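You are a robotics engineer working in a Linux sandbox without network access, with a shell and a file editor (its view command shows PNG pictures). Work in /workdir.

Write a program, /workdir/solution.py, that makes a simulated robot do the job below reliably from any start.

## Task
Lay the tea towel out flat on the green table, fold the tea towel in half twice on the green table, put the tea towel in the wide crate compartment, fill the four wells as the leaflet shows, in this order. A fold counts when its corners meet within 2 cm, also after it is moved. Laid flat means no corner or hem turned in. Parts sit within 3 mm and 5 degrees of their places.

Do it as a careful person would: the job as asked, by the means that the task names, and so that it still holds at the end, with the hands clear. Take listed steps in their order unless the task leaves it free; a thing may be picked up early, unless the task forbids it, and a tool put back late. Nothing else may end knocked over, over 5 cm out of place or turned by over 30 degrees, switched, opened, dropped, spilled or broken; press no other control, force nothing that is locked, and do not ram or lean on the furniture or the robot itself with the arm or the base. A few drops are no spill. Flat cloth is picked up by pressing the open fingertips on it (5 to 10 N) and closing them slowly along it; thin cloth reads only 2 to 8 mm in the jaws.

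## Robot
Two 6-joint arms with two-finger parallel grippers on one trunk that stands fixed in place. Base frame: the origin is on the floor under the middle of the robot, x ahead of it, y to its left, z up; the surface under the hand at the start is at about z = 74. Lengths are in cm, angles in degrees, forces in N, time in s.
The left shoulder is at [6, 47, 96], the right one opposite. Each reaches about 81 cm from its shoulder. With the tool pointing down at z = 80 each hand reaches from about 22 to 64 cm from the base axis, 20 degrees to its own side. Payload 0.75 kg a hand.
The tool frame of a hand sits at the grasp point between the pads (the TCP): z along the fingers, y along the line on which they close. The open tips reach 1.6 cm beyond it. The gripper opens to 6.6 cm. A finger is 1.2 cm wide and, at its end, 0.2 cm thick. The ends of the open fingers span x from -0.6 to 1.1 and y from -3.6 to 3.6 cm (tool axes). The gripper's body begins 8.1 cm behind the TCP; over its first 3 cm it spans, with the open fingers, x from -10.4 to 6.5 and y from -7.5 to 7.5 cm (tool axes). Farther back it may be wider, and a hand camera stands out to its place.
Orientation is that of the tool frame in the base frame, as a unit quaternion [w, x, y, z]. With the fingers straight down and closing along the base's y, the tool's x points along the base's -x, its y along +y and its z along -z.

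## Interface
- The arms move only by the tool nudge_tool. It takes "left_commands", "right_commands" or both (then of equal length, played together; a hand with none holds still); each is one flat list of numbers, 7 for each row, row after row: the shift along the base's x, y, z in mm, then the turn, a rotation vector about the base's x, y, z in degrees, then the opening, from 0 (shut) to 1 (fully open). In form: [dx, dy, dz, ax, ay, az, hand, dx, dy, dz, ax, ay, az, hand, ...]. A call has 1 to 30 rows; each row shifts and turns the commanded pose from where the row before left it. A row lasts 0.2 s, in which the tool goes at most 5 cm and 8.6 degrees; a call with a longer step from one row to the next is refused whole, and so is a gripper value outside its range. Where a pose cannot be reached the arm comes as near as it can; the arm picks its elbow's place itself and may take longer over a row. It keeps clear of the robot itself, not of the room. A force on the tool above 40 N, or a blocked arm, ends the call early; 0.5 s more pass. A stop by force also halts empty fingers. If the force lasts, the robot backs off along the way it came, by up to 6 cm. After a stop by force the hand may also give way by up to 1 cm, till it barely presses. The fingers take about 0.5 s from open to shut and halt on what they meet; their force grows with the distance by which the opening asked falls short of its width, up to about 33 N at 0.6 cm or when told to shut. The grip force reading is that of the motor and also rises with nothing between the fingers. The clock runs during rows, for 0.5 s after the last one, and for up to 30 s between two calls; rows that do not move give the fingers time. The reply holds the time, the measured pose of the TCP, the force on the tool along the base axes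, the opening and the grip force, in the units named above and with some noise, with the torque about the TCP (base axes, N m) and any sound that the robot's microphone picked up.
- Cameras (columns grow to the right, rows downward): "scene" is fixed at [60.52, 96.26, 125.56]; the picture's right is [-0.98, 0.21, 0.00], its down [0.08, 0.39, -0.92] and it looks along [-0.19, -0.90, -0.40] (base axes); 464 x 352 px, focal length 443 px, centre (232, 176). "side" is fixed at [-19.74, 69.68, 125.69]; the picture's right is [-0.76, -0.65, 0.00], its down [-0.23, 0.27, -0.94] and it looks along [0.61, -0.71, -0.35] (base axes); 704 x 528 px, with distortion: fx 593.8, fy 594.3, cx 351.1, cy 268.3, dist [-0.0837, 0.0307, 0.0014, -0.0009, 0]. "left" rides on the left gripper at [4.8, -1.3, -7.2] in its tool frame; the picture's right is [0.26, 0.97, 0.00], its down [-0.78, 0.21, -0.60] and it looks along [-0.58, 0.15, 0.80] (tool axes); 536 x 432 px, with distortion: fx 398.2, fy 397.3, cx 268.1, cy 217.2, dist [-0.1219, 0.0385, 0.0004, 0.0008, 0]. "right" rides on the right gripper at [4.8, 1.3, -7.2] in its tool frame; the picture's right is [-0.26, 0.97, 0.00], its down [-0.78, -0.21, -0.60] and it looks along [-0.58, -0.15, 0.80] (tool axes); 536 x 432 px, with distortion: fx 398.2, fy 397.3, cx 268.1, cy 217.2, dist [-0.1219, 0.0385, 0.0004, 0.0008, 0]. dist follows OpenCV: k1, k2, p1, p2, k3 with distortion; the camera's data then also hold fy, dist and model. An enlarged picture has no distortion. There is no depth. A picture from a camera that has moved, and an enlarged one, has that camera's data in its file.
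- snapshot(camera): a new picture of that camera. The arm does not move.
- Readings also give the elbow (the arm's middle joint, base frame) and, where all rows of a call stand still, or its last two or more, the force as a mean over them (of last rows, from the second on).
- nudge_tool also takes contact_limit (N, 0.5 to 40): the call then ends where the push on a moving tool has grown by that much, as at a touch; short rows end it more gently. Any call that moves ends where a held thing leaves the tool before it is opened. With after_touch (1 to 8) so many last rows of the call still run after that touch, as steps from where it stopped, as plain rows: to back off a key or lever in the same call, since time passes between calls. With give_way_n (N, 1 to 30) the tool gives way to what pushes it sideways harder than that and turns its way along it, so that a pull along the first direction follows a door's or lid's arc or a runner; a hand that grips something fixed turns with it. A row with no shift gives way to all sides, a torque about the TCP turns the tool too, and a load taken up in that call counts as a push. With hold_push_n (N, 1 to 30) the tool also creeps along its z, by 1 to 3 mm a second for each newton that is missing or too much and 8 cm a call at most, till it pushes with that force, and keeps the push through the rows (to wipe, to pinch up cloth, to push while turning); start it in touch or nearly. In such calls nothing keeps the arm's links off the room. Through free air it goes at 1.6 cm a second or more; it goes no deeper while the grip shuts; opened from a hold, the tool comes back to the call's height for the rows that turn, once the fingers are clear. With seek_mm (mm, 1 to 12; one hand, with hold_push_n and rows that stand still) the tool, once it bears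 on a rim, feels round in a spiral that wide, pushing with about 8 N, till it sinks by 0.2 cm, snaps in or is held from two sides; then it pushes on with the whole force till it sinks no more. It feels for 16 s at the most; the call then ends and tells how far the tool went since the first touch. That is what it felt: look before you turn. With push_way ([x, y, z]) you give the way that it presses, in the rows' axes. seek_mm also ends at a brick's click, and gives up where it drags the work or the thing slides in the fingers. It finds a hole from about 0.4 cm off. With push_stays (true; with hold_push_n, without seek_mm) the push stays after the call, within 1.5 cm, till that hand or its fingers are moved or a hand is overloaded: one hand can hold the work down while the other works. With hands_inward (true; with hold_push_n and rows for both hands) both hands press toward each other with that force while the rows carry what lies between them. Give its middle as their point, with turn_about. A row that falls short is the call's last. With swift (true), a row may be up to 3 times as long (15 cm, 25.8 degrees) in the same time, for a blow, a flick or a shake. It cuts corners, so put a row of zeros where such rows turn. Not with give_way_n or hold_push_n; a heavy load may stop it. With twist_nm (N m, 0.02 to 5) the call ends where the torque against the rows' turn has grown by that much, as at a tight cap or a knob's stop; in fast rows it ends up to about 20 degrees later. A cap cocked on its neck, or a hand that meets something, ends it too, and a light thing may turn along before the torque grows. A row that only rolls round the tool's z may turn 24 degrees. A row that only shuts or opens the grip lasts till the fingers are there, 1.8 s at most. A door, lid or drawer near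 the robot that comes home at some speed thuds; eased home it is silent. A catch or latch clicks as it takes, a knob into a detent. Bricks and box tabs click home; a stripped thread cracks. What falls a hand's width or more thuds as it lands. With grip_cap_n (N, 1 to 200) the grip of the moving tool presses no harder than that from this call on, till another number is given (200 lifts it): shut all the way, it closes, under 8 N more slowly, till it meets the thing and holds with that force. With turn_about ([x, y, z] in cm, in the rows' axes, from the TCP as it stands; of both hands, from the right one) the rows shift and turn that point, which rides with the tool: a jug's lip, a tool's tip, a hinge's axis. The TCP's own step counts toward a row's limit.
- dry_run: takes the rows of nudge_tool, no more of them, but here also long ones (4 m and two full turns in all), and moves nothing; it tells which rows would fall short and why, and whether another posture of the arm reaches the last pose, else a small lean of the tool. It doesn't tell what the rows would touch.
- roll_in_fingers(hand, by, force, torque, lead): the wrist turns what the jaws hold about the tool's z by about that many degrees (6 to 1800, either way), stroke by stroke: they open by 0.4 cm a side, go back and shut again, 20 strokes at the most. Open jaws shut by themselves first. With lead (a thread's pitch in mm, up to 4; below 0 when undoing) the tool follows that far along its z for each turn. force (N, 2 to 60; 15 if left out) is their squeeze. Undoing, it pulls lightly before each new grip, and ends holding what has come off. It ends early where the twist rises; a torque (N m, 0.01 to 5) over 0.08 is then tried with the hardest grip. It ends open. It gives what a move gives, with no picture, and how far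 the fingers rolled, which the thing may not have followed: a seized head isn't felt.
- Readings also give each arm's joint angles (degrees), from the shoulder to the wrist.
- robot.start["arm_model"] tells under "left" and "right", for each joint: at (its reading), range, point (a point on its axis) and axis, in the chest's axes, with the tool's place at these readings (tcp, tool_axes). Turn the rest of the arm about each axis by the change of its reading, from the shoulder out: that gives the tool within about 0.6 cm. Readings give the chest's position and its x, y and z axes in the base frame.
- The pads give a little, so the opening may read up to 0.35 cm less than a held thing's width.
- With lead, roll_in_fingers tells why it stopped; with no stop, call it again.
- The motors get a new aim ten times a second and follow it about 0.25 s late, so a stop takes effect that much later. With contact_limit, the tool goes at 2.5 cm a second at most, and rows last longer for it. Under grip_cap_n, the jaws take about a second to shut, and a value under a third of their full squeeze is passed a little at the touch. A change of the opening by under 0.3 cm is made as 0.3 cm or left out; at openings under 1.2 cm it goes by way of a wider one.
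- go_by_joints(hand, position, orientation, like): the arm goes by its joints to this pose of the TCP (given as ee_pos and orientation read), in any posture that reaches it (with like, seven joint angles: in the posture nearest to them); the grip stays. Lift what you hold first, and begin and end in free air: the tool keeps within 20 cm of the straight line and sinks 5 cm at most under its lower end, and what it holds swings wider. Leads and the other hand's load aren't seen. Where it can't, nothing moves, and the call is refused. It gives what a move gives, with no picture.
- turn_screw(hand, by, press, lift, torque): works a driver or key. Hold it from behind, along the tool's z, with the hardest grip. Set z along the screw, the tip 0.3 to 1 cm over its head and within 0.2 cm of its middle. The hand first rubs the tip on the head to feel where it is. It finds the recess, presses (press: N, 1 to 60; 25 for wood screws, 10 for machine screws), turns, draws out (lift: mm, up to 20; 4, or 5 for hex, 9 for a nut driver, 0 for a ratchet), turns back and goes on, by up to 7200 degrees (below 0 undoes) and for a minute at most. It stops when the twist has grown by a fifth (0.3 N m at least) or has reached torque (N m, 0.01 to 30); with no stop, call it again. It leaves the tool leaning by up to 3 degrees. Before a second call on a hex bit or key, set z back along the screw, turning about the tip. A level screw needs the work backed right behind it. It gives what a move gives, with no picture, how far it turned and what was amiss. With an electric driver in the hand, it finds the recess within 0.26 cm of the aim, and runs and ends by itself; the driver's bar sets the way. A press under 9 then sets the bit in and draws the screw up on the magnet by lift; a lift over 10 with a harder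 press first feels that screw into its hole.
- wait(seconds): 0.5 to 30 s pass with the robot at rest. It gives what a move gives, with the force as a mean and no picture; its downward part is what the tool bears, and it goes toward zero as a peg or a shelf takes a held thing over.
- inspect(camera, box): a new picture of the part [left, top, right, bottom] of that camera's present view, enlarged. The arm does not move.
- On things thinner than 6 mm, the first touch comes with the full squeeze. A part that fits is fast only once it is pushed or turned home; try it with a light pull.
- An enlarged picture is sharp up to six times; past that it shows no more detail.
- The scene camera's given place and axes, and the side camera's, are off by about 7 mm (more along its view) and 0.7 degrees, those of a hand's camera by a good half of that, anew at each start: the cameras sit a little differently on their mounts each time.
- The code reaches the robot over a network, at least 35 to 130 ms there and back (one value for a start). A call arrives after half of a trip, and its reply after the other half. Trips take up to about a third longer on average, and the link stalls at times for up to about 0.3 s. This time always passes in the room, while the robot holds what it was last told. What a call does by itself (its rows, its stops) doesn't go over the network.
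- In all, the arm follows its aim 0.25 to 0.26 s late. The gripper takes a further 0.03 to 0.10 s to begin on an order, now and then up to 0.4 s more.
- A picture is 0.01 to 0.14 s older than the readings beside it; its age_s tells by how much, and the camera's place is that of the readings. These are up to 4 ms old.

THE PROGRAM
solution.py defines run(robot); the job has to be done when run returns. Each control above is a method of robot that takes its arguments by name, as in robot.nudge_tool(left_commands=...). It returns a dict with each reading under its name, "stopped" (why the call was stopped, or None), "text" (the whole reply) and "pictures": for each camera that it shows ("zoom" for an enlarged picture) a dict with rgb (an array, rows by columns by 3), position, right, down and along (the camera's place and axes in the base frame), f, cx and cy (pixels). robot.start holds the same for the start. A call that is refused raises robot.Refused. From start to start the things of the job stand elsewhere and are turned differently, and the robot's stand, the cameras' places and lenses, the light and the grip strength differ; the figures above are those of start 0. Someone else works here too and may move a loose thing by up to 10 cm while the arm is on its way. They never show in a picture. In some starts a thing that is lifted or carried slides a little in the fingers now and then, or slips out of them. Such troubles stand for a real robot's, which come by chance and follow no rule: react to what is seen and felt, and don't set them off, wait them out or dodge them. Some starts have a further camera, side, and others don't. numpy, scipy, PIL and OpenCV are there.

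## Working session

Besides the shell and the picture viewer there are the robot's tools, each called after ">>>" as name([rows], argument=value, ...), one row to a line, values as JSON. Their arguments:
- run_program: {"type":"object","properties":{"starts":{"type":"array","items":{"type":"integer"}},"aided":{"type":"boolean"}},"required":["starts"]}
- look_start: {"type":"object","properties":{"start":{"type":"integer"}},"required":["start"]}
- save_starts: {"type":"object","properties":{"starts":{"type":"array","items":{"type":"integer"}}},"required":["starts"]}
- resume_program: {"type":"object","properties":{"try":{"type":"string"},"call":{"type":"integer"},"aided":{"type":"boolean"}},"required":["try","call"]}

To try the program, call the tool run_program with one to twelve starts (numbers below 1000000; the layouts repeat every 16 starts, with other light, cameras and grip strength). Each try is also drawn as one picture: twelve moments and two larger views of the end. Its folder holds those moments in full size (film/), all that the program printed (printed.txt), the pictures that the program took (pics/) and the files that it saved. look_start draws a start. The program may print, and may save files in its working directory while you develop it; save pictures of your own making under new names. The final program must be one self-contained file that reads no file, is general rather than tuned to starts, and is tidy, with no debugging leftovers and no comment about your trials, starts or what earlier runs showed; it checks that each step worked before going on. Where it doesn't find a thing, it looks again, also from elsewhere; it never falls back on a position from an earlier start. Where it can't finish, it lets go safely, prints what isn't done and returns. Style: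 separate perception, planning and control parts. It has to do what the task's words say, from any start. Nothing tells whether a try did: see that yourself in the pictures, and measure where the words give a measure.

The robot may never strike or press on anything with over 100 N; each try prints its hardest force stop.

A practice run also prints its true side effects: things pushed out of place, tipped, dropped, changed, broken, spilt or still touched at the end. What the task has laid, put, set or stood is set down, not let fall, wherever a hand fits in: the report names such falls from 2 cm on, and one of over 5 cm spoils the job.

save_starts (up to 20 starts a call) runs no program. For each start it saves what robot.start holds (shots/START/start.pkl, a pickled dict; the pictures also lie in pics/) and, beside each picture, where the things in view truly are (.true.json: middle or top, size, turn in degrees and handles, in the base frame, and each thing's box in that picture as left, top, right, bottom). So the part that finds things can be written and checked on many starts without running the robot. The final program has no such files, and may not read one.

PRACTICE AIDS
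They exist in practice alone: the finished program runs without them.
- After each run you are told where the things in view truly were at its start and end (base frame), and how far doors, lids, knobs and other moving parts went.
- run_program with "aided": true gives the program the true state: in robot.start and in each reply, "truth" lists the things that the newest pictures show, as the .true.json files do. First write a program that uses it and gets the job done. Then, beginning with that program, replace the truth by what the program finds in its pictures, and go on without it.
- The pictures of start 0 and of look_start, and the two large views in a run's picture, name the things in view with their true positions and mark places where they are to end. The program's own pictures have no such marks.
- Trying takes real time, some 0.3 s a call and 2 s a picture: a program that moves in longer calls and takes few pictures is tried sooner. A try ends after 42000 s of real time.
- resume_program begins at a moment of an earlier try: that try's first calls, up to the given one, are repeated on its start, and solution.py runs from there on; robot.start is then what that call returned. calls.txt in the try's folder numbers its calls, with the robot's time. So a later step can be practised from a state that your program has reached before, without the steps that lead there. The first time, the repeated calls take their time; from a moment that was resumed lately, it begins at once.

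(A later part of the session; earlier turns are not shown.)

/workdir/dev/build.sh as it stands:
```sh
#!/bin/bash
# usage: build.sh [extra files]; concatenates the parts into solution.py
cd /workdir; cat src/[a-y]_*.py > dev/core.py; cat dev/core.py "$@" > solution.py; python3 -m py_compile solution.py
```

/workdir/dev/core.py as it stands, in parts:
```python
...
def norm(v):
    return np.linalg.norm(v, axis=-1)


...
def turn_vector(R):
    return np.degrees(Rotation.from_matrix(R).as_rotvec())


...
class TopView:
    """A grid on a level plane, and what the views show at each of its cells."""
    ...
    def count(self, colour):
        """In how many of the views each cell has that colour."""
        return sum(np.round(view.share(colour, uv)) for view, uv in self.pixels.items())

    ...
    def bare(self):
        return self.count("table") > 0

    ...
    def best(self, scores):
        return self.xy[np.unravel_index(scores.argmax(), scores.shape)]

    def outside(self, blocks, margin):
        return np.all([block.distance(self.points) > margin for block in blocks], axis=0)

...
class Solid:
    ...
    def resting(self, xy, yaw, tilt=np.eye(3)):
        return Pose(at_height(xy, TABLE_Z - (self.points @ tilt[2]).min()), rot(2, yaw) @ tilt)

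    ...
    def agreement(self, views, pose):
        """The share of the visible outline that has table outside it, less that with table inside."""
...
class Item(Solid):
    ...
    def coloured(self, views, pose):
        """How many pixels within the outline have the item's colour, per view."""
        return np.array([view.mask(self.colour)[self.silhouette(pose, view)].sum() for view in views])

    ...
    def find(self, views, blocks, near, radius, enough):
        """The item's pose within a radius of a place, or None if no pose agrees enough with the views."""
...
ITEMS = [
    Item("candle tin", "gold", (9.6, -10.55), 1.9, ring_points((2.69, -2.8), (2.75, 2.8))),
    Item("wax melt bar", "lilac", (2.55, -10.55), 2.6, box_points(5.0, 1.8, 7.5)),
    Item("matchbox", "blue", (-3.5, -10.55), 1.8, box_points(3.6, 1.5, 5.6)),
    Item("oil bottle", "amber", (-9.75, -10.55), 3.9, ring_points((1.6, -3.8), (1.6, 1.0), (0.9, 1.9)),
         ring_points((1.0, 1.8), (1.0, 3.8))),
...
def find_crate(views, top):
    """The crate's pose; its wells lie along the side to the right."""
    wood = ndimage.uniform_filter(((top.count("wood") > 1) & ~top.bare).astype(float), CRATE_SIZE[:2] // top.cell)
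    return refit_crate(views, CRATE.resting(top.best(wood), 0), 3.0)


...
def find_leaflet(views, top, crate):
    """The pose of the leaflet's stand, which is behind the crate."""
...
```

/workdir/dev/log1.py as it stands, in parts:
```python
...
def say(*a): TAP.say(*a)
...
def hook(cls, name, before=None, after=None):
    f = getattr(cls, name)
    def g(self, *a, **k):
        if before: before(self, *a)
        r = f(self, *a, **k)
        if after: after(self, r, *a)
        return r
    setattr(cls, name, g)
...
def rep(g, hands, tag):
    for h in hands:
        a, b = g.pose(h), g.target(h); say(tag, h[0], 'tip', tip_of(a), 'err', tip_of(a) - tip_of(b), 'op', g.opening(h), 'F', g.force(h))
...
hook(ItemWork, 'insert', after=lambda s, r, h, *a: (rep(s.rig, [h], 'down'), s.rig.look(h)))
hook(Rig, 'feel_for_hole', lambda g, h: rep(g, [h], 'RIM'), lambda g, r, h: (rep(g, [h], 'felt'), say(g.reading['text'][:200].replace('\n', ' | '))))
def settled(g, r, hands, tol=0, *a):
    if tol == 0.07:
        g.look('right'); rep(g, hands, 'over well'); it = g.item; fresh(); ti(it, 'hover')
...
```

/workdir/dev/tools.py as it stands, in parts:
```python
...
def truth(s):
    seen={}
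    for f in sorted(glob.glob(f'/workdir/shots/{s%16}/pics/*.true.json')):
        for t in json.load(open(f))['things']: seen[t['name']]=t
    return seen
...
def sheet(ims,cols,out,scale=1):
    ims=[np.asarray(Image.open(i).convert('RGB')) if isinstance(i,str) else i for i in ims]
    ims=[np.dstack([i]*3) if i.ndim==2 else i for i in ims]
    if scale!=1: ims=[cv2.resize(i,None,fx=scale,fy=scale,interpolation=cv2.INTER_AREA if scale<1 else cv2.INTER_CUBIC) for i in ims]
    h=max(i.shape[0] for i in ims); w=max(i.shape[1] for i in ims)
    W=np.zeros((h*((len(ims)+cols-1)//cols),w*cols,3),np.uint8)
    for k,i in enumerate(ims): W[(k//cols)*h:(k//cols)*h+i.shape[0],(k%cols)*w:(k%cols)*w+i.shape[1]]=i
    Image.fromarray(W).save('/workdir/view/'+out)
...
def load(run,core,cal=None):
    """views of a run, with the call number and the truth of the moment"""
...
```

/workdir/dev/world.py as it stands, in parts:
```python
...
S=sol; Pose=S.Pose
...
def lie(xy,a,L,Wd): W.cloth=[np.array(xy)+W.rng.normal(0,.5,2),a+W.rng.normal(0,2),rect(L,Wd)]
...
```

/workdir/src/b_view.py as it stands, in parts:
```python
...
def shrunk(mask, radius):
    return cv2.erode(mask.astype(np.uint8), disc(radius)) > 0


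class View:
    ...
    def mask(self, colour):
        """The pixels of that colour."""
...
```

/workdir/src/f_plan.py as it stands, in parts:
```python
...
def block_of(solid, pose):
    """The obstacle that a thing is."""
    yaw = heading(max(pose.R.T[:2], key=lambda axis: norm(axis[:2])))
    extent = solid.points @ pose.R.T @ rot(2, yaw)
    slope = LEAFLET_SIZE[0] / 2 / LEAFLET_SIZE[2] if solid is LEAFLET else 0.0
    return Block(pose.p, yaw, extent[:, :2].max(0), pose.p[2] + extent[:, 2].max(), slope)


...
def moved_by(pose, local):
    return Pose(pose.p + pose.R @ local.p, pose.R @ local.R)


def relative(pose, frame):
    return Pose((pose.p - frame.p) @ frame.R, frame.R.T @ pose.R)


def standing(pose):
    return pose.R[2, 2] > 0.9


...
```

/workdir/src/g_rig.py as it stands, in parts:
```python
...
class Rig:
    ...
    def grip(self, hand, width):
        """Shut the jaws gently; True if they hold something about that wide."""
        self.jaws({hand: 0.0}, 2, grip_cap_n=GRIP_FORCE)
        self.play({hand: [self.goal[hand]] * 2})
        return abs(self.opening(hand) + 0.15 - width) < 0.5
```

```bash
cd /workdir; cat dev/world.py dev/wall.sh dev/wlog.py dev/tools.py dev/gaps.py dev/st.py dev/ed.py
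```

```text
"""drawn stand-in of the room for dry checks of the whole program"""
import sys,pickle,numpy as np,importlib.util,cv2,time,traceback
from tools import start,truth,Rot,sheet
spec=importlib.util.spec_from_file_location('sol','/workdir/solution.py'); sol=importlib.util.module_from_spec(spec); spec.loader.exec_module(sol)
S=sol; Pose=S.Pose
N=('candle tin','wax melt bar','blue matchbox','small oil bottle')
COL=dict(table=(140,170,135),cloth=(220,220,220),red=(200,90,90),wood=(200,164,105),gold=(200,172,63),lilac=(177,160,210),blue=(55,100,165),amber=(160,80,36),floor=(82,82,82))
HEAPS=pickle.load(open('/workdir/dev/heaps.pkl','rb'))
def rect(L,W):
    m=np.zeros((600,600),np.uint8); x,y=np.meshgrid(*[np.arange(-30,30,.1)]*2,indexing='ij')
    m[(abs(x)<W/2)&(abs(y)<L/2)]=1; m[(m>0)&((abs(abs(x)-W/2+1.5)<.5)|(abs(abs(x)-W/2+3.5)<.5))]=2; return m
class World:
    Refused=RuntimeError
    def __init__(s,n,seed=0):
        s.rng=np.random.default_rng(seed+n); n%=16; s.n=n; T=truth(n); s.start=dict(start(n)); s.r=dict(s.start); s.g=S.Rig(s); s.aim=dict(s.g.aim); s.t=0; s.calls=0; s.pics=0
        s.c=np.array(T['green table']['top'][:2]); s.crate=S.CRATE.resting(s.c-[12.95,30],0)
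        lf=T.get('leaflet'); s.leaf=S.LEAFLET.resting(lf['centre'][:2],lf['yaw']+90) if lf else S.LEAFLET.resting(s.crate.p[:2]+[30,2],0)
        s.items={it:it.resting(T[k]['centre'][:2],T[k]['yaw']) for it,k in zip(S.ITEMS,N)}
        like=n if n in HEAPS else min(HEAPS,key=lambda k:S.norm(HEAPS[k][0]-T['tea towel']['centre'][:2]))
        s.cloth=[np.array(T['tea towel']['centre'][:2]),0.,HEAPS[like][1]]; s.held={}; s.ims=[]; s.least={}; s.where={}; s.mounts={}; s.stage='start'; s.slip=0
        for h in S.HANDS:
            v=S.View(s.start['pictures'][h],s.g.arms[h],s.g.read_joints(h),6.6); s.mounts[h]=v
            s.mounts[h].dirs=v.local_rays(np.dstack(np.meshgrid(np.arange(536),np.arange(432))).reshape(-1,2)).astype(np.float32)
    def near(s,k,v):
        if v<.5 and v<s.least.get((s.stage,k),9): s.where[k]=[f.name for f in traceback.extract_stack()[:-2] if f.name!='g'][-6:-1]+[S.tip_of(s.tool(h)).round(0).tolist() for h in S.HANDS]
        s.least[s.stage,k]=min(s.least.get((s.stage,k),9),v)
    def q(s,h): return np.array(s.r[h+'_joint angles'])[S.Arm.JOINTS]
    def tool(s,h): return s.g.arms[h].forward(s.q(h))
    def nudge_tool(s,**kw):
        r=s.r=dict(s.r,stopped=None,text='',pictures={}); r.pop('arm_model',0); s.calls+=1
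        R={h:np.reshape(kw[h+'_commands'],(-1,7)) for h in S.HANDS if h+'_commands' in kw}; n=len(next(iter(R.values()))); assert 1<=n<=30 and all(len(x)==n for x in R.values())
        for i in range(n):
          if r['stopped']: break
          for h in R:
            row=R[h][i]; a=s.g.arms[h]
            assert S.norm(row[:3])<=50 and S.norm(row[3:6])<=8.6 and 0<=row[6]<=1,row
            s.aim[h]=Pose(s.aim[h].p+row[:3]/10,S.turn_matrix(row[3:6])@s.aim[h].R); q=a.inverse(s.aim[h],-12)
            assert q is not None,(h,s.aim[h])
            if ((q<a.low-.5)|(q>a.high+.5)).any(): print('  limit',s.stage,h,q)
            F=a.sag(q)-a.rest_error(q,1); q=np.clip(s.q(h),q+a.sag(q)-F,q+a.sag(q)+F); r[h+'_joint angles']=list(np.insert(q,2,0))
            P=a.forward(q); w=row[6]*6.6; r[h+'_opening']=max(.7 if s.stage=='pack' else .2,w)
            if h in s.held:
                it,rel,wd=s.held[h]; s.items[it]=S.moved_by(P,rel); r[h+'_opening']=max(w,wd-.15)
                slip=s.slip and 75.5<s.items[it].p[2]-it.size[2]/2 and s.rng.random()<s.slip and s.calls-s.gripped<3
                if w>wd or slip:
                    p=s.items[it]; inwell=S.norm((S.seated_in(it,s.crate)[0].p-p.p)[:2])<.3 and not slip; z=74+it.size[2]/2+.5*inwell
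                    up=p.R[2,2]; del s.held[h]
                    if abs(up)>.9: s.items[it]=Pose(S.at_height(p.p,z),S.rot(2,S.heading(p.R[:,0])))
                    else: s.items[it]=it.resting(p.p[:2],S.heading(p.R[:,2])+90,S.rot(0,90))
                    if not slip and (abs(p.p[2]-s.items[it].p[2])>.5 or .1<abs(up)<.99 or up<-.9 and it.round): print('  released',it.name,'from %.1f up %.2f'%(p.p[2]-s.items[it].p[2],up))
                    if slip:
                        r[h+'_opening']=.01; r['stopped']='left the tool'; s.gripped=-9
                        if s.rng.random()<.8: s.items[it]=it.resting(p.p[:2]+s.rng.normal(0,2,2),s.rng.uniform(0,360),S.rot(0,90))
            elif w<.1 and 'grip_cap_n' in kw:
                for it,p in s.items.items():
                    loc=(p.p+it.points@p.R.T-P.p)@P.R
                    if loc[:,0].min()<.25<loc[:,0].max() and abs(loc[:,1]).max()<3.6 and loc[:,2].min()<1.4<loc[:,2].max()+1:
                        s.held[h]=(it,Pose(P.R.T@(p.p-P.p),P.R.T@p.R),np.ptp(loc[:,1])); r[h+'_opening']=np.ptp(loc[:,1])-.15; s.gripped=s.calls
          B={h:S.arm_balls(s.g.arms[h],s.q(h),r[h+'_opening']) for h in S.HANDS}; near=s.near
          near('hands',S.gap_between(*B.values()))
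          for h in R:
            near('stand',S.gap_to_blocks(B[h],[S.STAND])); near('leaf',S.gap_to_blocks(B[h],[S.block_of(S.LEAFLET,s.leaf)]))
            near('body-table',(B[h][0][8:,2]-B[h][1][8:]).min()-74 if S.tip_of(s.tool(h))[1]<s.c[1]+57 else 9)
            near('body-crate',S.gap_to_blocks((B[h][0][8:],B[h][1][8:]),[S.block_of(S.CRATE,s.crate)]))
            for it,p in s.items.items():
                if it.name not in s.stage and s.stage!='clear': near(it.name,S.gap_to_blocks(B[h],[S.block_of(it,p)]))
        s.t+=n*.2+.6; r['t']=s.t; return r
    def snapshot(s,camera):
        s.pics+=1; v=s.mounts[camera]; v.q=s.q(camera); v.cached=(None,None); cam=v.camera; d=v.dirs@cam.R.T.astype(np.float32)
        k=np.where(d[:,2]<-.01,(74.05-cam.p[2])/np.minimum(d[:,2],-.01),1e4); xy=cam.p[:2]+d[:,:2]*k[:,None]
        im=np.where((abs(xy-s.c)<[34,59]).all(1)[:,None],COL['table'],COL['floor']).astype(np.uint8)
        if s.cloth:
            ij=np.clip(np.round(((xy-s.cloth[0])@S.rot(2,s.cloth[1])[:2,:2]+30)/.1),0,599).astype(int); m=s.cloth[2][ij[:,0],ij[:,1]]
            cl=lambda im:(im.__setitem__(m==1,COL['cloth']),im.__setitem__(m==2,COL['red']))
            cl(im)
        im=im.reshape(432,536,3)
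        def paint(pts,col):
            if ((pts-cam.p)@cam.R[:,2]).min()>1: cv2.fillConvexPoly(im,cv2.convexHull(np.round(v.project(pts)*16).astype(np.int32)),col,shift=4)
        dense=lambda P:np.vstack([a+(b-a)*t for a in P for b in P for t in (.25,.5)]+[P])
        paint(dense(s.leaf.p+S.LEAFLET.points@s.leaf.R.T),COL['cloth']); paint(dense(s.crate.p+S.CRATE.points@s.crate.R.T),COL['wood'])
        for it in S.ITEMS: paint(s.crate.p+S.well_rim(it)[:,:3]@s.crate.R.T,(120,98,63))
        if s.cloth and s.stage in('pack','wells') and S.norm(s.cloth[0]-s.crate.p[:2])<9: cl(im.reshape(-1,3))
        for it,p in sorted(s.items.items(),key=lambda x:-S.norm(x[1].p-cam.p)):
            for part in it.parts:
                P=p.p+part@p.R.T
                if 74.3<p.p[2]-it.size[2]/2<77 and S.norm((p.p-s.crate.p)[:2])<16: P[:,2]=np.maximum(P[:,2],77.6)
                paint(P,COL[it.colour])
        im=np.clip(im+s.rng.normal(0,1.5,im.shape),0,255).astype(np.uint8); s.ims.append(im)
        return dict(pictures={camera:dict(s.start['pictures'][camera],rgb=im,position=cam.p,right=cam.R[:,0],down=cam.R[:,1],along=cam.R[:,2])})
W=None
def hook(cls,name,before=None,after=None):
    f=getattr(cls,name)
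    def g(self,*a,**k):
        t=W.t
        if before: before(self,*a)
        r=f(self,*a,**k)
        if after: after(self,r,*a)
        return r
    setattr(cls,name,g)
S.calibrate_by_features=lambda arms,m:1.; S.Matches=lambda v:None
def stage(n): return lambda self,*a:(setattr(W,'stage',n if isinstance(n,str) else n(*a)),W.times.append((W.stage,round(W.t))))
def lie(xy,a,L,Wd): W.cloth=[np.array(xy)+W.rng.normal(0,.5,2),a+W.rng.normal(0,2),rect(L,Wd)]
def skid(self,r,hand,poses,*a):
    p,q=S.tip_of(poses[0])[:2],S.tip_of(poses[-1])[:2]; d=S.wrap(S.heading(poses[-1].R[:,1])-S.heading(poses[0].R[:,1]))
    if a[0]==1.5:
        it=min(W.items,key=lambda k:S.norm(W.items[k].p[:2]-p)); W.items[it]=Pose(W.items[it].p+S.at_height(q-p,0.),W.items[it].R); print('  dragged',it.name); return
    W.cloth[0]=q+S.rot(2,d)[:2,:2]@(W.cloth[0]-p); W.cloth[1]+=d
hook(S.Rig,'skid',after=skid)
T_=S.TowelWork
hook(S.ItemWork,'clear_table',stage('clear')); hook(T_,'flatten',stage('flatten')); hook(T_,'fold_lengthwise',stage('fold1')); hook(T_,'fold_across',stage('fold2')); hook(T_,'pack',stage('pack')); hook(S.ItemWork,'fill_well',stage(lambda it:'well '+it.name))
hook(T_,'trail',after=lambda self,r,*a:lie(self.scene.layout.hanging+[0,-13],0,30,29))
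def let_go(self,r,pinches,*a):
    L=W.lay; tips=[S.tip_of(W.tool(h))[:2] for h in pinches]
    if W.stage=='fold1': lie(np.mean(tips,0)-[7.5,0],0,45.2,15.9)
    if W.stage=='pack': W.cloth=[(W.crate.p+W.crate.R@S.at_height(S.COMPARTMENT,0.))[:2],90,rect(22.6,15.9)]
hook(S.Rig,'unpinch',after=lambda self,r,*a:lie([42+W.lay.shift,W.lay.towel_y],0,45.2,31.2)); hook(S.Rig,'let_go',after=let_go); hook(S.Scene,'survey',after=lambda self,r,*a:setattr(W,'lay',self.layout))
def overhang(self,r,strip,length,edge):
    tip=S.tip_of(W.tool('left')); W.end=strip.ends['right']+strip.leftward*(np.clip(8-strip.ends['right'][1],0,15)+2); W.cloth=[W.end+strip.leftward*15,S.heading(strip.leftward)-90,rect(30,15.9)]; W.way=strip.leftward
hook(T_,'take_overhang',after=overhang)
hook(T_,'see_packet',before=lambda self,hand,spot:lie(W.end+W.way*11.3,S.heading(W.way)-90,22.6,15.9) if hand=='left' else None)
def fail(self,*a): Exception.__init__(self,*a); 'lost or caught' in a[0] or print('  Failure t=%.0f'%W.t,*a,[f.name for f in traceback.extract_stack()[-7:-1] if f.name!='g'])
S.Failure.__init__=fail
if 'towel' in sys.argv:
    S.ItemWork.fill_well=lambda *a:None
    hook(T_,'take_long_hem',before=lambda self,hem,P:print('  pinch',[(h[0],k.spot.round(),round(k.yaw),k.pitch,round(k.goal)) for h,k in P.items()]))
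    hook(T_,'pull_nearer',before=lambda self,t,p:print('  pull',p))
if 'trace' in sys.argv:
    hook(S.ItemWork,'transfer',before=lambda self,hand,it,grip,goal,*a:print('  t%.0f'%W.t,hand[0],it.name[:5],self.scene.places[it].p.round(),'up %.0f'%self.scene.places[it].R[2,2],'axis %.0f'%S.heading(self.scene.places[it].R[:,2]),'->',goal.p.round(),'up %.0f'%goal.R[2,2],'yaw %.0f'%S.heading(goal.R[:,0]),'w %.1f'%grip.width))
if __name__=='__main__':
    np.set_printoptions(precision=2)
    for n in map(int,[a for a in sys.argv[1:] if a.isdigit()]):
        W=World(n); W.times=[]; W.slip=.15*('slip' in sys.argv); t0=time.process_time(); print('== start',n)
        try: S.run(W)
        except Exception: print(traceback.format_exc()[-900:])
        print('  t %.0f cpu %.0f calls %d pics %d'%(W.t,time.process_time()-t0,W.calls,W.pics),[t for _,t in W.times],{k:round(float(v),1) for k,v in W.least.items() if v<.8})
        print('  wells',[round(float(S.norm(p.p-S.seated_in(it,W.crate)[0].p)),2) for it,p in W.items.items()])
        for k,v in W.where.items(): print('  near',k,v)
        sheet(W.ims[20:68],8,'w.png',.4)
#!/bin/bash
export OMP_NUM_THREADS=1 OPENBLAS_NUM_THREADS=1; cd /workdir/dev
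python3 world.py 0 1 2 3 4 5 6 7 "$@" > /tmp/a.txt 2>&1 &  python3 world.py 8 9 10 11 12 13 14 15 "$@" > /tmp/b.txt 2>&1; wait; cat /tmp/a.txt /tmp/b.txt | sed 's/Not done.*//' | cut -c1-260
import os,sys; from world import *
import world
os.makedirs('/tmp/start99',exist_ok=True); os.chdir('/tmp/start99')
W=world.W=World(3); W.times=[]; f=W.snapshot; W.snapshot=lambda camera: f(camera) if camera in S.HANDS else dict(pictures={},truth=list(truth(3).values()))
S.Failure.__init__=S.fail; S.run(W); print(W.t); os.system('tail -5 dev.txt | cut -c1-200; wc -l dev.txt')
import pickle,json,glob,numpy as np,cv2
from PIL import Image
from scipy.spatial.transform import Rotation as Rot
def truth(s):
    seen={}
    for f in sorted(glob.glob(f'/workdir/shots/{s%16}/pics/*.true.json')):
        for t in json.load(open(f))['things']: seen[t['name']]=t
    return seen
def start(s): return pickle.load(open(f'/workdir/shots/{s}/start.pkl','rb'))
def camR(p): return np.array([p['right'],p['down'],p['along']]).T
def proj(p,X,R=None,c=None):
    R=camR(p) if R is None else R; c=p['position'] if c is None else c
    Y=(np.asarray(X,float)-c)@R; x=Y[...,0]/Y[...,2]; y=Y[...,1]/Y[...,2]
    k1,k2,p1,p2,k3=p.get('dist',[0]*5); r2=x*x+y*y; k=1+k1*r2+k2*r2*r2
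    return np.stack([p['f']*(x*k+2*p1*x*y+p2*(r2+2*x*x))+p['cx'],p.get('fy',p['f'])*(y*k+p1*(r2+2*y*y)+2*p2*x*y)+p['cy']],-1)
def shape(t):
    a,b,h=np.array(t['size'])/2; n=t['name']
    th=np.linspace(0,2*np.pi,48)
    if n=='candle tin': P=[(a*np.cos(u),a*np.sin(u),z) for u in th for z in(-h,h)]
    elif 'bottle' in n: P=[(r*np.cos(u),r*np.sin(u),z) for u in th for r,z in((a,-h),(a,1.0),(1.0,h))]
    else: P=[(x,y,z) for x in(-a,a) for y in(-b,b) for z in(-h,h)]
    return Rot.from_euler('z',t['yaw'],degrees=True).apply(P)+t['centre']
def sheet(ims,cols,out,scale=1):
    ims=[np.asarray(Image.open(i).convert('RGB')) if isinstance(i,str) else i for i in ims]
    ims=[np.dstack([i]*3) if i.ndim==2 else i for i in ims]
    if scale!=1: ims=[cv2.resize(i,None,fx=scale,fy=scale,interpolation=cv2.INTER_AREA if scale<1 else cv2.INTER_CUBIC) for i in ims]
    h=max(i.shape[0] for i in ims); w=max(i.shape[1] for i in ims)
    W=np.zeros((h*((len(ims)+cols-1)//cols),w*cols,3),np.uint8)
    for k,i in enumerate(ims): W[(k//cols)*h:(k//cols)*h+i.shape[0],(k%cols)*w:(k%cols)*w+i.shape[1]]=i
    Image.fromarray(W).save('/workdir/view/'+out)
np.set_printoptions(precision=2,suppress=True,linewidth=220)
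def load(run,core,cal=None):
    """views of a run, with the call number and the truth of the moment"""
    import os
    L=pickle.load(open(f'/workdir/runs/{run}/log.pkl','rb')); st=L[0][2]
    s=int(run.split('start')[1].split('_')[0])
    if 'arm_model' not in st: st=start(s%16)
    arms={h:core.Arm(h,st) for h in core.HANDS}
    f=f'/workdir/runs/{run}/cal.pkl'
    if not os.path.exists(f): f=f'/workdir/runs/005_start{s}/cal.pkl'
    for h,e in (cal or pickle.load(open(f,'rb'))).items(): arms[h].errors=e
    out=[]; last=L[0][2]; T={}
    for i,(n,kw,r) in enumerate(L):
        if 'left_ee_pos' in r: last=r
        T=dict(T,**{t['name']:t for t in r.get('truth',[])})
        if n=='snapshot' and kw['camera'] in core.HANDS:
            h=kw['camera']; v=core.View(r['pictures'][h],arms[h],np.array(last[h+'_joint angles'])[core.Arm.JOINTS],last[h+'_opening']); v.n=i; v.truth=T; out.append(v)
    return arms,out
def rect(v,z,x0,x1,y0,y1,res=.2):
    X,Y=np.meshgrid(np.arange(x1,x0,-res),np.arange(y1,y0,-res),indexing='ij')
    u=v.project(np.dstack([X,Y,np.full_like(X,z)])).astype(np.float32)
    return cv2.remap(v.rgb,u[...,0],u[...,1],cv2.INTER_LINEAR)
"""gaps.py RUN: corner offsets at the end of each towel stage"""
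import sys,re,glob,ast,numpy as np
np.set_printoptions(precision=1,suppress=True,linewidth=200)
for d in sorted(glob.glob(f'/workdir/runs/{sys.argv[1]}_start*'),key=lambda d:int(d.split('start')[-1])):
    last=None; out=[]
    for l in open(d+'/dev.txt'):
        m=re.search(r'\] (\S+) open (\S+) top (\S+) (\[\[.*\]\])',l)
        if m: last=(np.array(ast.literal_eval(m.group(4))),m.group(2),m.group(3))
        m=re.search(r'(DONE|TOWEL GIVEN UP in) (flatten|fold_lengthwise|fold_across|pack)',l)
        if m and last:
            C,o,top=last; D=np.linalg.norm(C[:,None]-C,axis=-1); ok='' if m.group(1)=='DONE' else 'X'
            if m.group(2)=='flatten': out.append(f'flat{ok} {o} z{(C[:,2]-74).round(1)}')
            elif m.group(2)=='fold_lengthwise': out.append(f'f1{ok} R{C[0]-C[1]} L{C[3]-C[2]}')
            else: out.append(f'{m.group(2)[-6:]}{ok} {D.max():.1f} '+(' '.join(str(c-C[1]) for c in C[[0,3,2]]) if D.max()<9 else ''))
            if ok: break
    print(d.split('start')[-1],re.sub(r'\[ +','[',re.sub(' +',' ',' | '.join(out))))
import sys,re
run,stage,pat=sys.argv[1:4]
for s in sys.argv[4:]:
    on=False; print('==',s)
    for l in open(f'/workdir/runs/{run}_start{s}/dev.txt'):
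        if ' STAGE ' in l: on=bool(re.search(stage,l))
        if on and re.search(pat,l):
            l=re.sub(r' \d+s \d+r\]',']',l.strip()); l=l.replace('array(','').replace('])',']').replace("'",''); l=re.sub(r', 74\.[12]\]',']',l); l=re.sub(r'(\d\.\d)\d+',r'\1',l) if ' op ' not in l and 'err' not in l else l
            print(re.sub(r'[ ,]+',' ',l).replace('[ ','[').replace(' ]',']')[:210])
def sub(f,a,b,end=None):
    s=open('/workdir/src/'+f).read()
    assert s.count(a)==1,(f,a,s.count(a))
    i=s.index(a); j=s.index(end,i) if end else i+len(a)
    open('/workdir/src/'+f,'w').write(s[:i]+b+s[j:])
```

```bash
cd /workdir/dev; python3 - <<'E'
s=open('log1.py').read()
a=s.index("hook(Rig, 'feel_for_hole'"); b=s.index("def settled")
s=s[:a]+"""def toolfor(s, r, h, it, grip, goal):
    say('held shift', relative(r, moved_by(goal, grip.tool)).p, turn_vector(relative(r, moved_by(goal, grip.tool)).R).round(1))
hook(ItemWork, 'tool_for', after=toolfor)
hook(ItemWork, 'bring', after=lambda s, r, h, grip, poses, speed, **k: rep(s.rig, [h], 'sunk') if speed == 4 else 0)
"""+s[b:]
open('log1.py','w').write(s)
s=open('world.py').read()
s=s.replace("lie(self.scene.layout.hanging+[0,-13],0,30,29)","lie(self.scene.layout.hanging+[0,13],0,26,29)")
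open('world.py','w').write(s)
E
cd /workdir; dev/build.sh; time dev/wall.sh towel 2>&1 | tail -90
```

```text
== start 0
  Failure t=36 the oil bottle is not in sight ['<module>', 'run', 'clear_table', 'place_of', 'find_item']
Stopped: the oil bottle is not in sight. 
  t 39 cpu 9 calls 15 pics 28 [26] {}
  wells [85.62, 66.49, 91.36, 78.74]
== start 1
  Failure t=36 the oil bottle is not in sight ['<module>', 'run', 'clear_table', 'place_of', 'find_item']
Stopped: the oil bottle is not in sight. 
  t 40 cpu 8 calls 15 pics 28 [26] {}
  wells [60.76, 76.28, 76.17, 84.39]
== start 2
  Failure t=36 the oil bottle is not in sight ['<module>', 'run', 'clear_table', 'place_of', 'find_item']
Stopped: the oil bottle is not in sight. 
  t 39 cpu 8 calls 15 pics 28 [25] {}
  wells [64.94, 72.72, 94.79, 66.8]
== start 3
  Failure t=36 the oil bottle is not in sight ['<module>', 'run', 'clear_table', 'place_of', 'find_item']
Stopped: the oil bottle is not in sight. 
  t 39 cpu 8 calls 15 pics 28 [26] {}
  wells [80.05, 71.25, 71.39, 88.58]
== start 4
  Failure t=36 the oil bottle is not in sight ['<module>', 'run', 'clear_table', 'place_of', 'find_item']
Stopped: the oil bottle is not in sight. 
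  t 39 cpu 8 calls 15 pics 28 [26] {}
  wells [72.1, 72.27, 94.16, 62.0]
== start 5
  Failure t=36 the oil bottle is not in sight ['<module>', 'run', 'clear_table', 'place_of', 'find_item']
Stopped: the oil bottle is not in sight. 
  t 39 cpu 8 calls 15 pics 28 [25] {}
  wells [93.26, 81.55, 66.5, 85.19]
== start 6
  Failure t=37 the oil bottle is not in sight ['<module>', 'run', 'clear_table', 'place_of', 'find_item']
Stopped: the oil bottle is not in sight. 
  t 41 cpu 8 calls 15 pics 28 [27] {}
  wells [68.48, 69.85, 80.55, 89.48]
== start 7
  Failure t=36 the oil bottle is not in sight ['<module>', 'run', 'clear_table', 'place_of', 'find_item']
Stopped: the oil bottle is not in sight. 
  t 39 cpu 6 calls 15 pics 28 [26] {}
  wells [68.8, 88.55, 77.59, 83.82]
== start 8
  Failure t=37 the oil bottle is not in sight ['<module>', 'run', 'clear_table', 'place_of', 'find_item']
Stopped: the oil bottle is not in sight. 
  t 40 cpu 5 calls 15 pics 28 [26] {}
  wells [68.62, 77.79, 65.95, 87.67]
== start 9
  Failure t=36 the oil bottle is not in sight ['<module>', 'run', 'clear_table', 'place_of', 'find_item']
Stopped: the oil bottle is not in sight. 
  t 40 cpu 6 calls 15 pics 28 [26] {}
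  wells [76.26, 90.56, 61.88, 85.01]
== start 10
  Failure t=36 the oil bottle is not in sight ['<module>', 'run', 'clear_table', 'place_of', 'find_item']
Stopped: the oil bottle is not in sight. 
  t 39 cpu 5 calls 15 pics 28 [26] {}
  wells [89.33, 75.01, 92.79, 63.12]
== start 11
  Failure t=36 the oil bottle is not in sight ['<module>', 'run', 'clear_table', 'place_of', 'find_item']
Stopped: the oil bottle is not in sight. 
  t 40 cpu 7 calls 15 pics 28 [26] {}
  wells [73.13, 80.89, 77.96, 82.42]
== start 12
  Failure t=36 the oil bottle is not in sight ['<module>', 'run', 'clear_table', 'place_of', 'find_item']
Stopped: the oil bottle is not in sight. 
  t 40 cpu 7 calls 15 pics 28 [26] {}
  wells [80.32, 84.93, 91.41, 72.28]
== start 13
  Failure t=36 the oil bottle is not in sight ['<module>', 'run', 'clear_table', 'place_of', 'find_item']
Stopped: the oil bottle is not in sight. 
  t 40 cpu 6 calls 15 pics 28 [26] {}
  wells [63.81, 77.97, 75.22, 95.57]
== start 14
  Failure t=36 the oil bottle is not in sight ['<module>', 'run', 'clear_table', 'place_of', 'find_item']
Stopped: the oil bottle is not in sight. 
  t 40 cpu 7 calls 15 pics 28 [26] {}
  wells [92.92, 70.58, 74.41, 80.03]
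== start 15
  Failure t=36 the oil bottle is not in sight ['<module>', 'run', 'clear_table', 'place_of', 'find_item']
Stopped: the oil bottle is not in sight. 
  t 39 cpu 7 calls 15 pics 28 [26] {}
  wells [93.22, 82.41, 62.95, 72.48]
real	1m4.869s
user	1m54.766s
sys	0m2.494s
```

```bash
cd /workdir/dev; sed -i 's/amber=(160,80,36)/amber=(105,55,25)/' world.py; cat > j1.py <<'E'
import sys,glob,pickle,numpy as np,core as S
from tools import *
N=dict(zip(S.ITEMS,('candle tin','wax melt bar','blue matchbox','small oil bottle')))
for run in sys.argv[1:]:
    arms,V=load(run,S); V=V[:20]; n=int(run.split('start')[1]); T=V[-1].truth or truth(n)
    top=S.TopView(V,(15,-90),(92,62),.3); crate=S.find_crate(V,top); leaf=S.find_leaflet(V,top,crate); out=[]
    for it in S.ITEMS:
        p=it.find(V,[S.block_of(S.CRATE,crate),S.block_of(S.LEAFLET,leaf)],(53,-11),(36,74),.25)
        t=T.get(N[it]) or truth(n)[N[it]]
        if p is None: out.append('%s NONE %s'%(it.colour,t['centre'])); continue
        c=it.coloured(V,p); best=[V[i] for i in np.argsort(-c)[:4] if c[i]>20]
        out.append('%s e%.1f a%.2f n%d%s'%(it.colour,S.norm(p.p-t['centre']),it.agreement(best,p),c.max(),'' if S.standing(p) else ' LYING'))
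    print(run,' | '.join(out),flush=True)
E
export OMP_NUM_THREADS=1 OPENBLAS_NUM_THREADS=1; cd /workdir/runs; A=$(ls -d 020_*); B=$(ls -d 024_*); cd ../dev; (python3 j1.py $A > /tmp/a.txt 2>&1 &  python3 j1.py $B > /tmp/b.txt 2>&1; wait); cat /tmp/a.txt /tmp/b.txt
```

```text
020_start100 gold e0.6 a0.90 n1561 | lilac e0.6 a0.93 n1628 | blue e0.7 a0.98 n1560 | amber e0.2 a0.97 n419
020_start101 gold e1.1 a0.89 n3649 | lilac e0.9 a0.96 n1073 | blue e0.8 a0.75 n1451 | amber e79.5 a0.31 n3082 LYING
020_start102 gold e0.5 a0.98 n2001 | lilac e0.6 a0.99 n4143 | blue e0.7 a0.98 n908 | amber e0.6 a0.90 n642
020_start104 gold e0.3 a0.99 n5937 | lilac e0.1 a0.73 n1495 | blue e0.1 a0.95 n1532 | amber e0.2 a0.89 n514
020_start105 gold e0.3 a0.99 n2759 | lilac e0.5 a0.99 n1830 | blue e0.3 a0.98 n1140 | amber e81.9 a0.30 n1609 LYING
020_start106 gold e0.7 a0.99 n3610 | lilac e0.6 a0.97 n2105 | blue e0.7 a0.83 n1043 | amber e47.0 a0.25 n1045 LYING
020_start107 gold e0.7 a0.98 n1200 | lilac e0.6 a0.98 n1953 | blue e0.5 a0.98 n1469 | amber NONE [23.5, 27.4, 77.8]
020_start109 gold e0.6 a0.99 n2435 | lilac e0.2 a0.95 n1228 | blue e0.3 a0.98 n1415 | amber e0.4 a0.87 n579
020_start110 gold e0.3 a0.94 n2399 | lilac e0.3 a0.96 n3426 | blue e0.3 a0.99 n2658 | amber e0.3 a0.93 n857
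020_start96 gold e0.6 a0.99 n1427 | lilac e0.6 a0.92 n3944 | blue e0.5 a0.99 n1569 | amber e0.7 a0.94 n549
020_start97 gold e0.2 a0.97 n2836 | lilac e0.2 a0.96 n3022 | blue e0.1 a0.99 n1469 | amber e0.1 a0.92 n649
020_start98 gold e0.1 a0.99 n2818 | lilac e0.2 a0.99 n1576 | blue e0.3 a0.88 n1420 | amber e0.1 a0.93 n721
024_start112 gold e0.2 a0.99 n1322 | lilac e0.4 a0.90 n3372 | blue e0.4 a0.98 n1467 | amber e0.4 a0.96 n532
024_start113 gold e0.3 a0.96 n2795 | lilac e0.4 a0.96 n2986 | blue e0.3 a0.98 n1368 | amber e0.2 a0.88 n641
024_start114 gold e0.3 a0.99 n2902 | lilac e0.2 a0.99 n865 | blue e0.1 a0.89 n1403 | amber e0.3 a0.96 n912
024_start115 gold e0.7 a0.97 n3757 | lilac e0.9 a0.99 n1981 | blue e0.7 a0.98 n1410 | amber e1.0 a0.86 n600
024_start116 gold e0.6 a0.89 n1465 | lilac e0.4 a0.88 n2798 | blue e0.6 a0.97 n1506 | amber e0.2 a0.93 n452
024_start118 gold e0.4 a0.96 n1285 | lilac e0.3 a0.99 n2997 | blue e0.4 a0.98 n807 | amber e0.4 a0.97 n601
024_start120 gold e0.2 a0.99 n6156 | lilac e0.1 a0.88 n1709 | blue e0.0 a0.98 n1481 | amber e0.0 a0.94 n610
024_start121 gold e0.3 a0.99 n2593 | lilac e0.4 a0.99 n1839 | blue e0.3 a0.98 n1157 | amber NONE [27.1, 30.3, 77.8]
024_start122 gold e0.8 a0.99 n3725 | lilac e0.7 a0.99 n2205 | blue e0.8 a0.86 n1061 | amber e0.5 a0.88 n518
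024_start124 gold e0.6 a0.98 n2639 | lilac e0.6 a0.97 n1286 | blue e0.7 a0.92 n1235 | amber e0.4 a0.83 n540
024_start125 gold e0.5 a0.99 n2303 | lilac e0.3 a0.98 n1954 | blue e0.4 a0.98 n1685 | amber e0.4 a0.92 n699
024_start126 gold e0.2 a0.99 n2465 | lilac e0.2 a0.96 n3173 | blue e0.2 a0.99 n2741 | amber e0.2 a0.61 n735
```

```bash
cd /workdir; time dev/wall.sh towel 2>&1 | tail -90
```

```text
== start 0
  pinch [('l', array([58., -0.]), -25, 33, 70), ('r', array([ 52., -13.]), 13, 0, 155)]
  t 266 cpu 12 calls 119 pics 39 [26, 74, 141, 164, 212] {}
  wells [85.62, 92.5, 96.36, 89.78]
== start 1
  pinch [('l', array([51., -4.]), -5, 36, 50), ('r', array([ 50., -19.]), 47, 0, 121)]
  t 288 cpu 12 calls 129 pics 40 [26, 95, 164, 187, 233] {}
  wells [96.28, 95.48, 93.56, 89.61]
== start 2
  pinch [('l', array([51., -1.]), -87, 39, 132), ('r', array([37., -6.]), -21, 0, 201)]
  t 296 cpu 14 calls 130 pics 40 [25, 96, 171, 194, 242] {}
  wells [94.9, 85.42, 92.73, 93.02]
== start 3
  pinch [('l', array([53.,  8.]), -18, 3, 63), ('r', array([45., -5.]), 36, 0, 144)]
  t 287 cpu 10 calls 130 pics 40 [26, 95, 163, 186, 233] {}
  wells [84.47, 95.9, 91.18, 94.0]
== start 4
  pinch [('l', array([54., -4.]), -60, 39, 117), ('r', array([43., -9.]), -29, 0, 209)]
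  t 285 cpu 12 calls 130 pics 40 [26, 89, 160, 183, 230] {}
  wells [91.53, 87.56, 96.27, 90.41]
== start 5
  pinch [('l', array([59., 14.]), -25, 9, 70), ('r', array([49., -0.]), 40, 12, 140)]
  t 270 cpu 13 calls 118 pics 39 [25, 77, 145, 168, 216] {}
  wells [93.26, 94.07, 88.55, 89.63]
== start 6
  pinch [('l', array([47., -4.]), -6, 21, 51), ('r', array([ 46., -19.]), 44, 0, 124)]
  t 274 cpu 13 calls 122 pics 39 [27, 83, 149, 172, 220] {}
  wells [85.51, 92.49, 95.95, 89.48]
== start 7
  pinch [('l', array([60.,  1.]), -15, 42, 60), ('r', array([51., -9.]), 41, 0, 139)]
  t 282 cpu 13 calls 129 pics 40 [26, 91, 157, 180, 228] {}
  wells [85.58, 95.58, 93.74, 89.74]
== start 8
  pinch [('l', array([58., -3.]), -43, 42, 88), ('r', array([ 50., -17.]), 24, 0, 144)]
  t 274 cpu 14 calls 119 pics 39 [26, 82, 149, 172, 219] {}
  wells [91.34, 95.17, 98.48, 87.67]
== start 9
  pinch [('l', array([57., -4.]), -35, 42, 56), ('r', array([41., -8.]), 2, 0, 178)]
  t 291 cpu 13 calls 133 pics 40 [26, 97, 166, 189, 236] {}
  wells [87.4, 95.58, 88.53, 95.39]
== start 10
  pinch [('l', array([60., -1.]), -24, 42, 69), ('r', array([ 54., -14.]), 13, 0, 155)]
  t 272 cpu 15 calls 119 pics 39 [26, 80, 147, 170, 218] {}
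  wells [95.06, 87.05, 92.79, 101.1]
== start 11
  Failure t=77 the oil bottle is not where it was ['run', 'clear_table', 'shift', 'transfer', 'pick']
  pull [-6.6  6. ]
  pinch [('l', array([51.,  1.]), -15, 15, 60), ('r', array([35., -3.]), 3, 0, 177)]
  t 317 cpu 14 calls 142 pics 45 [26, 104, 192, 215, 262] {('flatten', 'hands'): 0.1}
  wells [91.57, 95.46, 88.48, 90.48]
  near hands ['take_long_hem', 'pinch', 'press', 'move', 'follow', [52.0, 3.0, 76.0], [35.0, -5.0, 76.0]]
== start 12
  pinch [('l', array([58.,  2.]), -17, 30, 62), ('r', array([49., -8.]), 41, 0, 139)]
  t 284 cpu 11 calls 132 pics 40 [26, 92, 159, 182, 229] {}
  wells [87.42, 92.43, 96.33, 90.39]
== start 13
  pull [-7.18 19.  ]
  pinch [('l', array([54.,  6.]), -20, 9, 65), ('r', array([44., -6.]), 29, 0, 151)]
  t 303 cpu 12 calls 136 pics 42 [26, 92, 177, 200, 247] {}
  wells [95.8, 87.28, 93.02, 96.94]
== start 14
  pull [-12.37  17.  ]
  pinch [('l', array([45., -1.]), -36, 9, 81), ('r', array([31., -6.]), -4, 0, 184)]
  t 309 cpu 16 calls 138 pics 42 [26, 93, 183, 206, 253] {}
  wells [94.86, 91.24, 97.2, 101.77]
== start 15
  pinch [('l', array([56.,  3.]), -34, 24, 79), ('r', array([ 48., -11.]), 34, 0, 146)]
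  t 269 cpu 11 calls 119 pics 39 [26, 78, 144, 167, 215] {}
  wells [93.22, 86.14, 90.59, 99.66]
real	1m53.428s
user	3m33.407s
sys	0m2.993s
```

```bash
cd /workdir/dev; cat > j2.py <<'E'
import sys,glob,pickle,numpy as np,core as S
from tools import *
it=S.ITEMS[3]; ims=[]
for run in sys.argv[1:]:
    arms,V=load(run,S); V=V[:20]; n=int(run.split('start')[1]); t=truth(n)['small oil bottle']; P=it.resting(t['centre'],0)
    top=S.TopView(V,(15,-90),(92,62),.3); crate=S.find_crate(V,top); leaf=S.find_leaflet(V,top,crate); blocks=[S.block_of(S.CRATE,crate),S.block_of(S.LEAFLET,leaf)]
    near,radius=(53,-11),(36,74)
    tops = [S.TopView(V, np.subtract(near[:2], radius), np.add(near[:2], radius), 0.5, 74 + z) for z in (0.8, 3.0, 5.2)]
    votes = sum(top.count(it.colour) * ~top.bare * top.outside(blocks, 0.5) for top in tops)
    votes = S.ndimage.gaussian_filter(votes, 2) * (S.ndimage.uniform_filter(tops[0].bare.astype(float), 25) > 0.2)
    c=it.coloured(V,P); print(run,t['centre'],c, 'vote there %.2f'%votes[S.norm(tops[0].xy-P.p[:2])<3].max())
    for k in range(4):
        xy=tops[0].best(votes); print('   ',xy,'%.2f'%votes.max()); votes[S.norm(tops[0].xy-xy)<5]=0
        if k==0: fv=V[np.argmax(it.coloured(V,it.resting(xy,0)))]
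    for v in (V[np.argmax(c)],fv):
        im=v.rgb.copy(); m=v.mask('amber'); im[m&~S.shrunk(m,1)]=(255,0,255); ims.append(im)
sheet(ims,4,'a.png',.75)
E
python3 j2.py 020_start101 020_start105 020_start107 024_start121
```

```text
020_start101 [34.4, 40.6, 77.8] [186   0   0   0   0 265   0   0   0   0   0   0   0   0   0   0   0   0   0   0] vote there 1.88
    [ 30.5 -36. ] 2.74
    [ 32.  -42.5] 2.31
    [ 52.5 -44.5] 1.90
    [35. 40.] 1.88
020_start105 [27.1, 30.3, 77.8] [155  37   0   0   0   0   0   0   0   0   0   0   0   0   0   0   0   0   0   0] vote there 0.63
    [ 31. -44.] 2.75
    [ 19.5 -50. ] 2.02
    [ 31. -50.] 1.56
    [ 51.5 -32.5] 1.55
020_start107 [23.5, 27.4, 77.8] [136 158   0   0   0   0   0   0   0   0   0   0   0   0   0   0   0   0   0   0] vote there 0.98
    [ 30.5 -44.5] 2.77
    [ 19.5 -49.5] 2.10
    [ 31.  -51.5] 1.72
    [ 51.5 -32. ] 1.46
024_start121 [27.1, 30.3, 77.8] [132 141   0   0   0   0   0   0   0   0   0   0   0   0   0   0   0   0   0   0] vote there 0.80
    [ 30.5 -44.5] 2.72
    [ 19.5 -49.5] 2.09
    [ 31.  -50.5] 1.70
    [ 51.5 -32.5] 1.45
```

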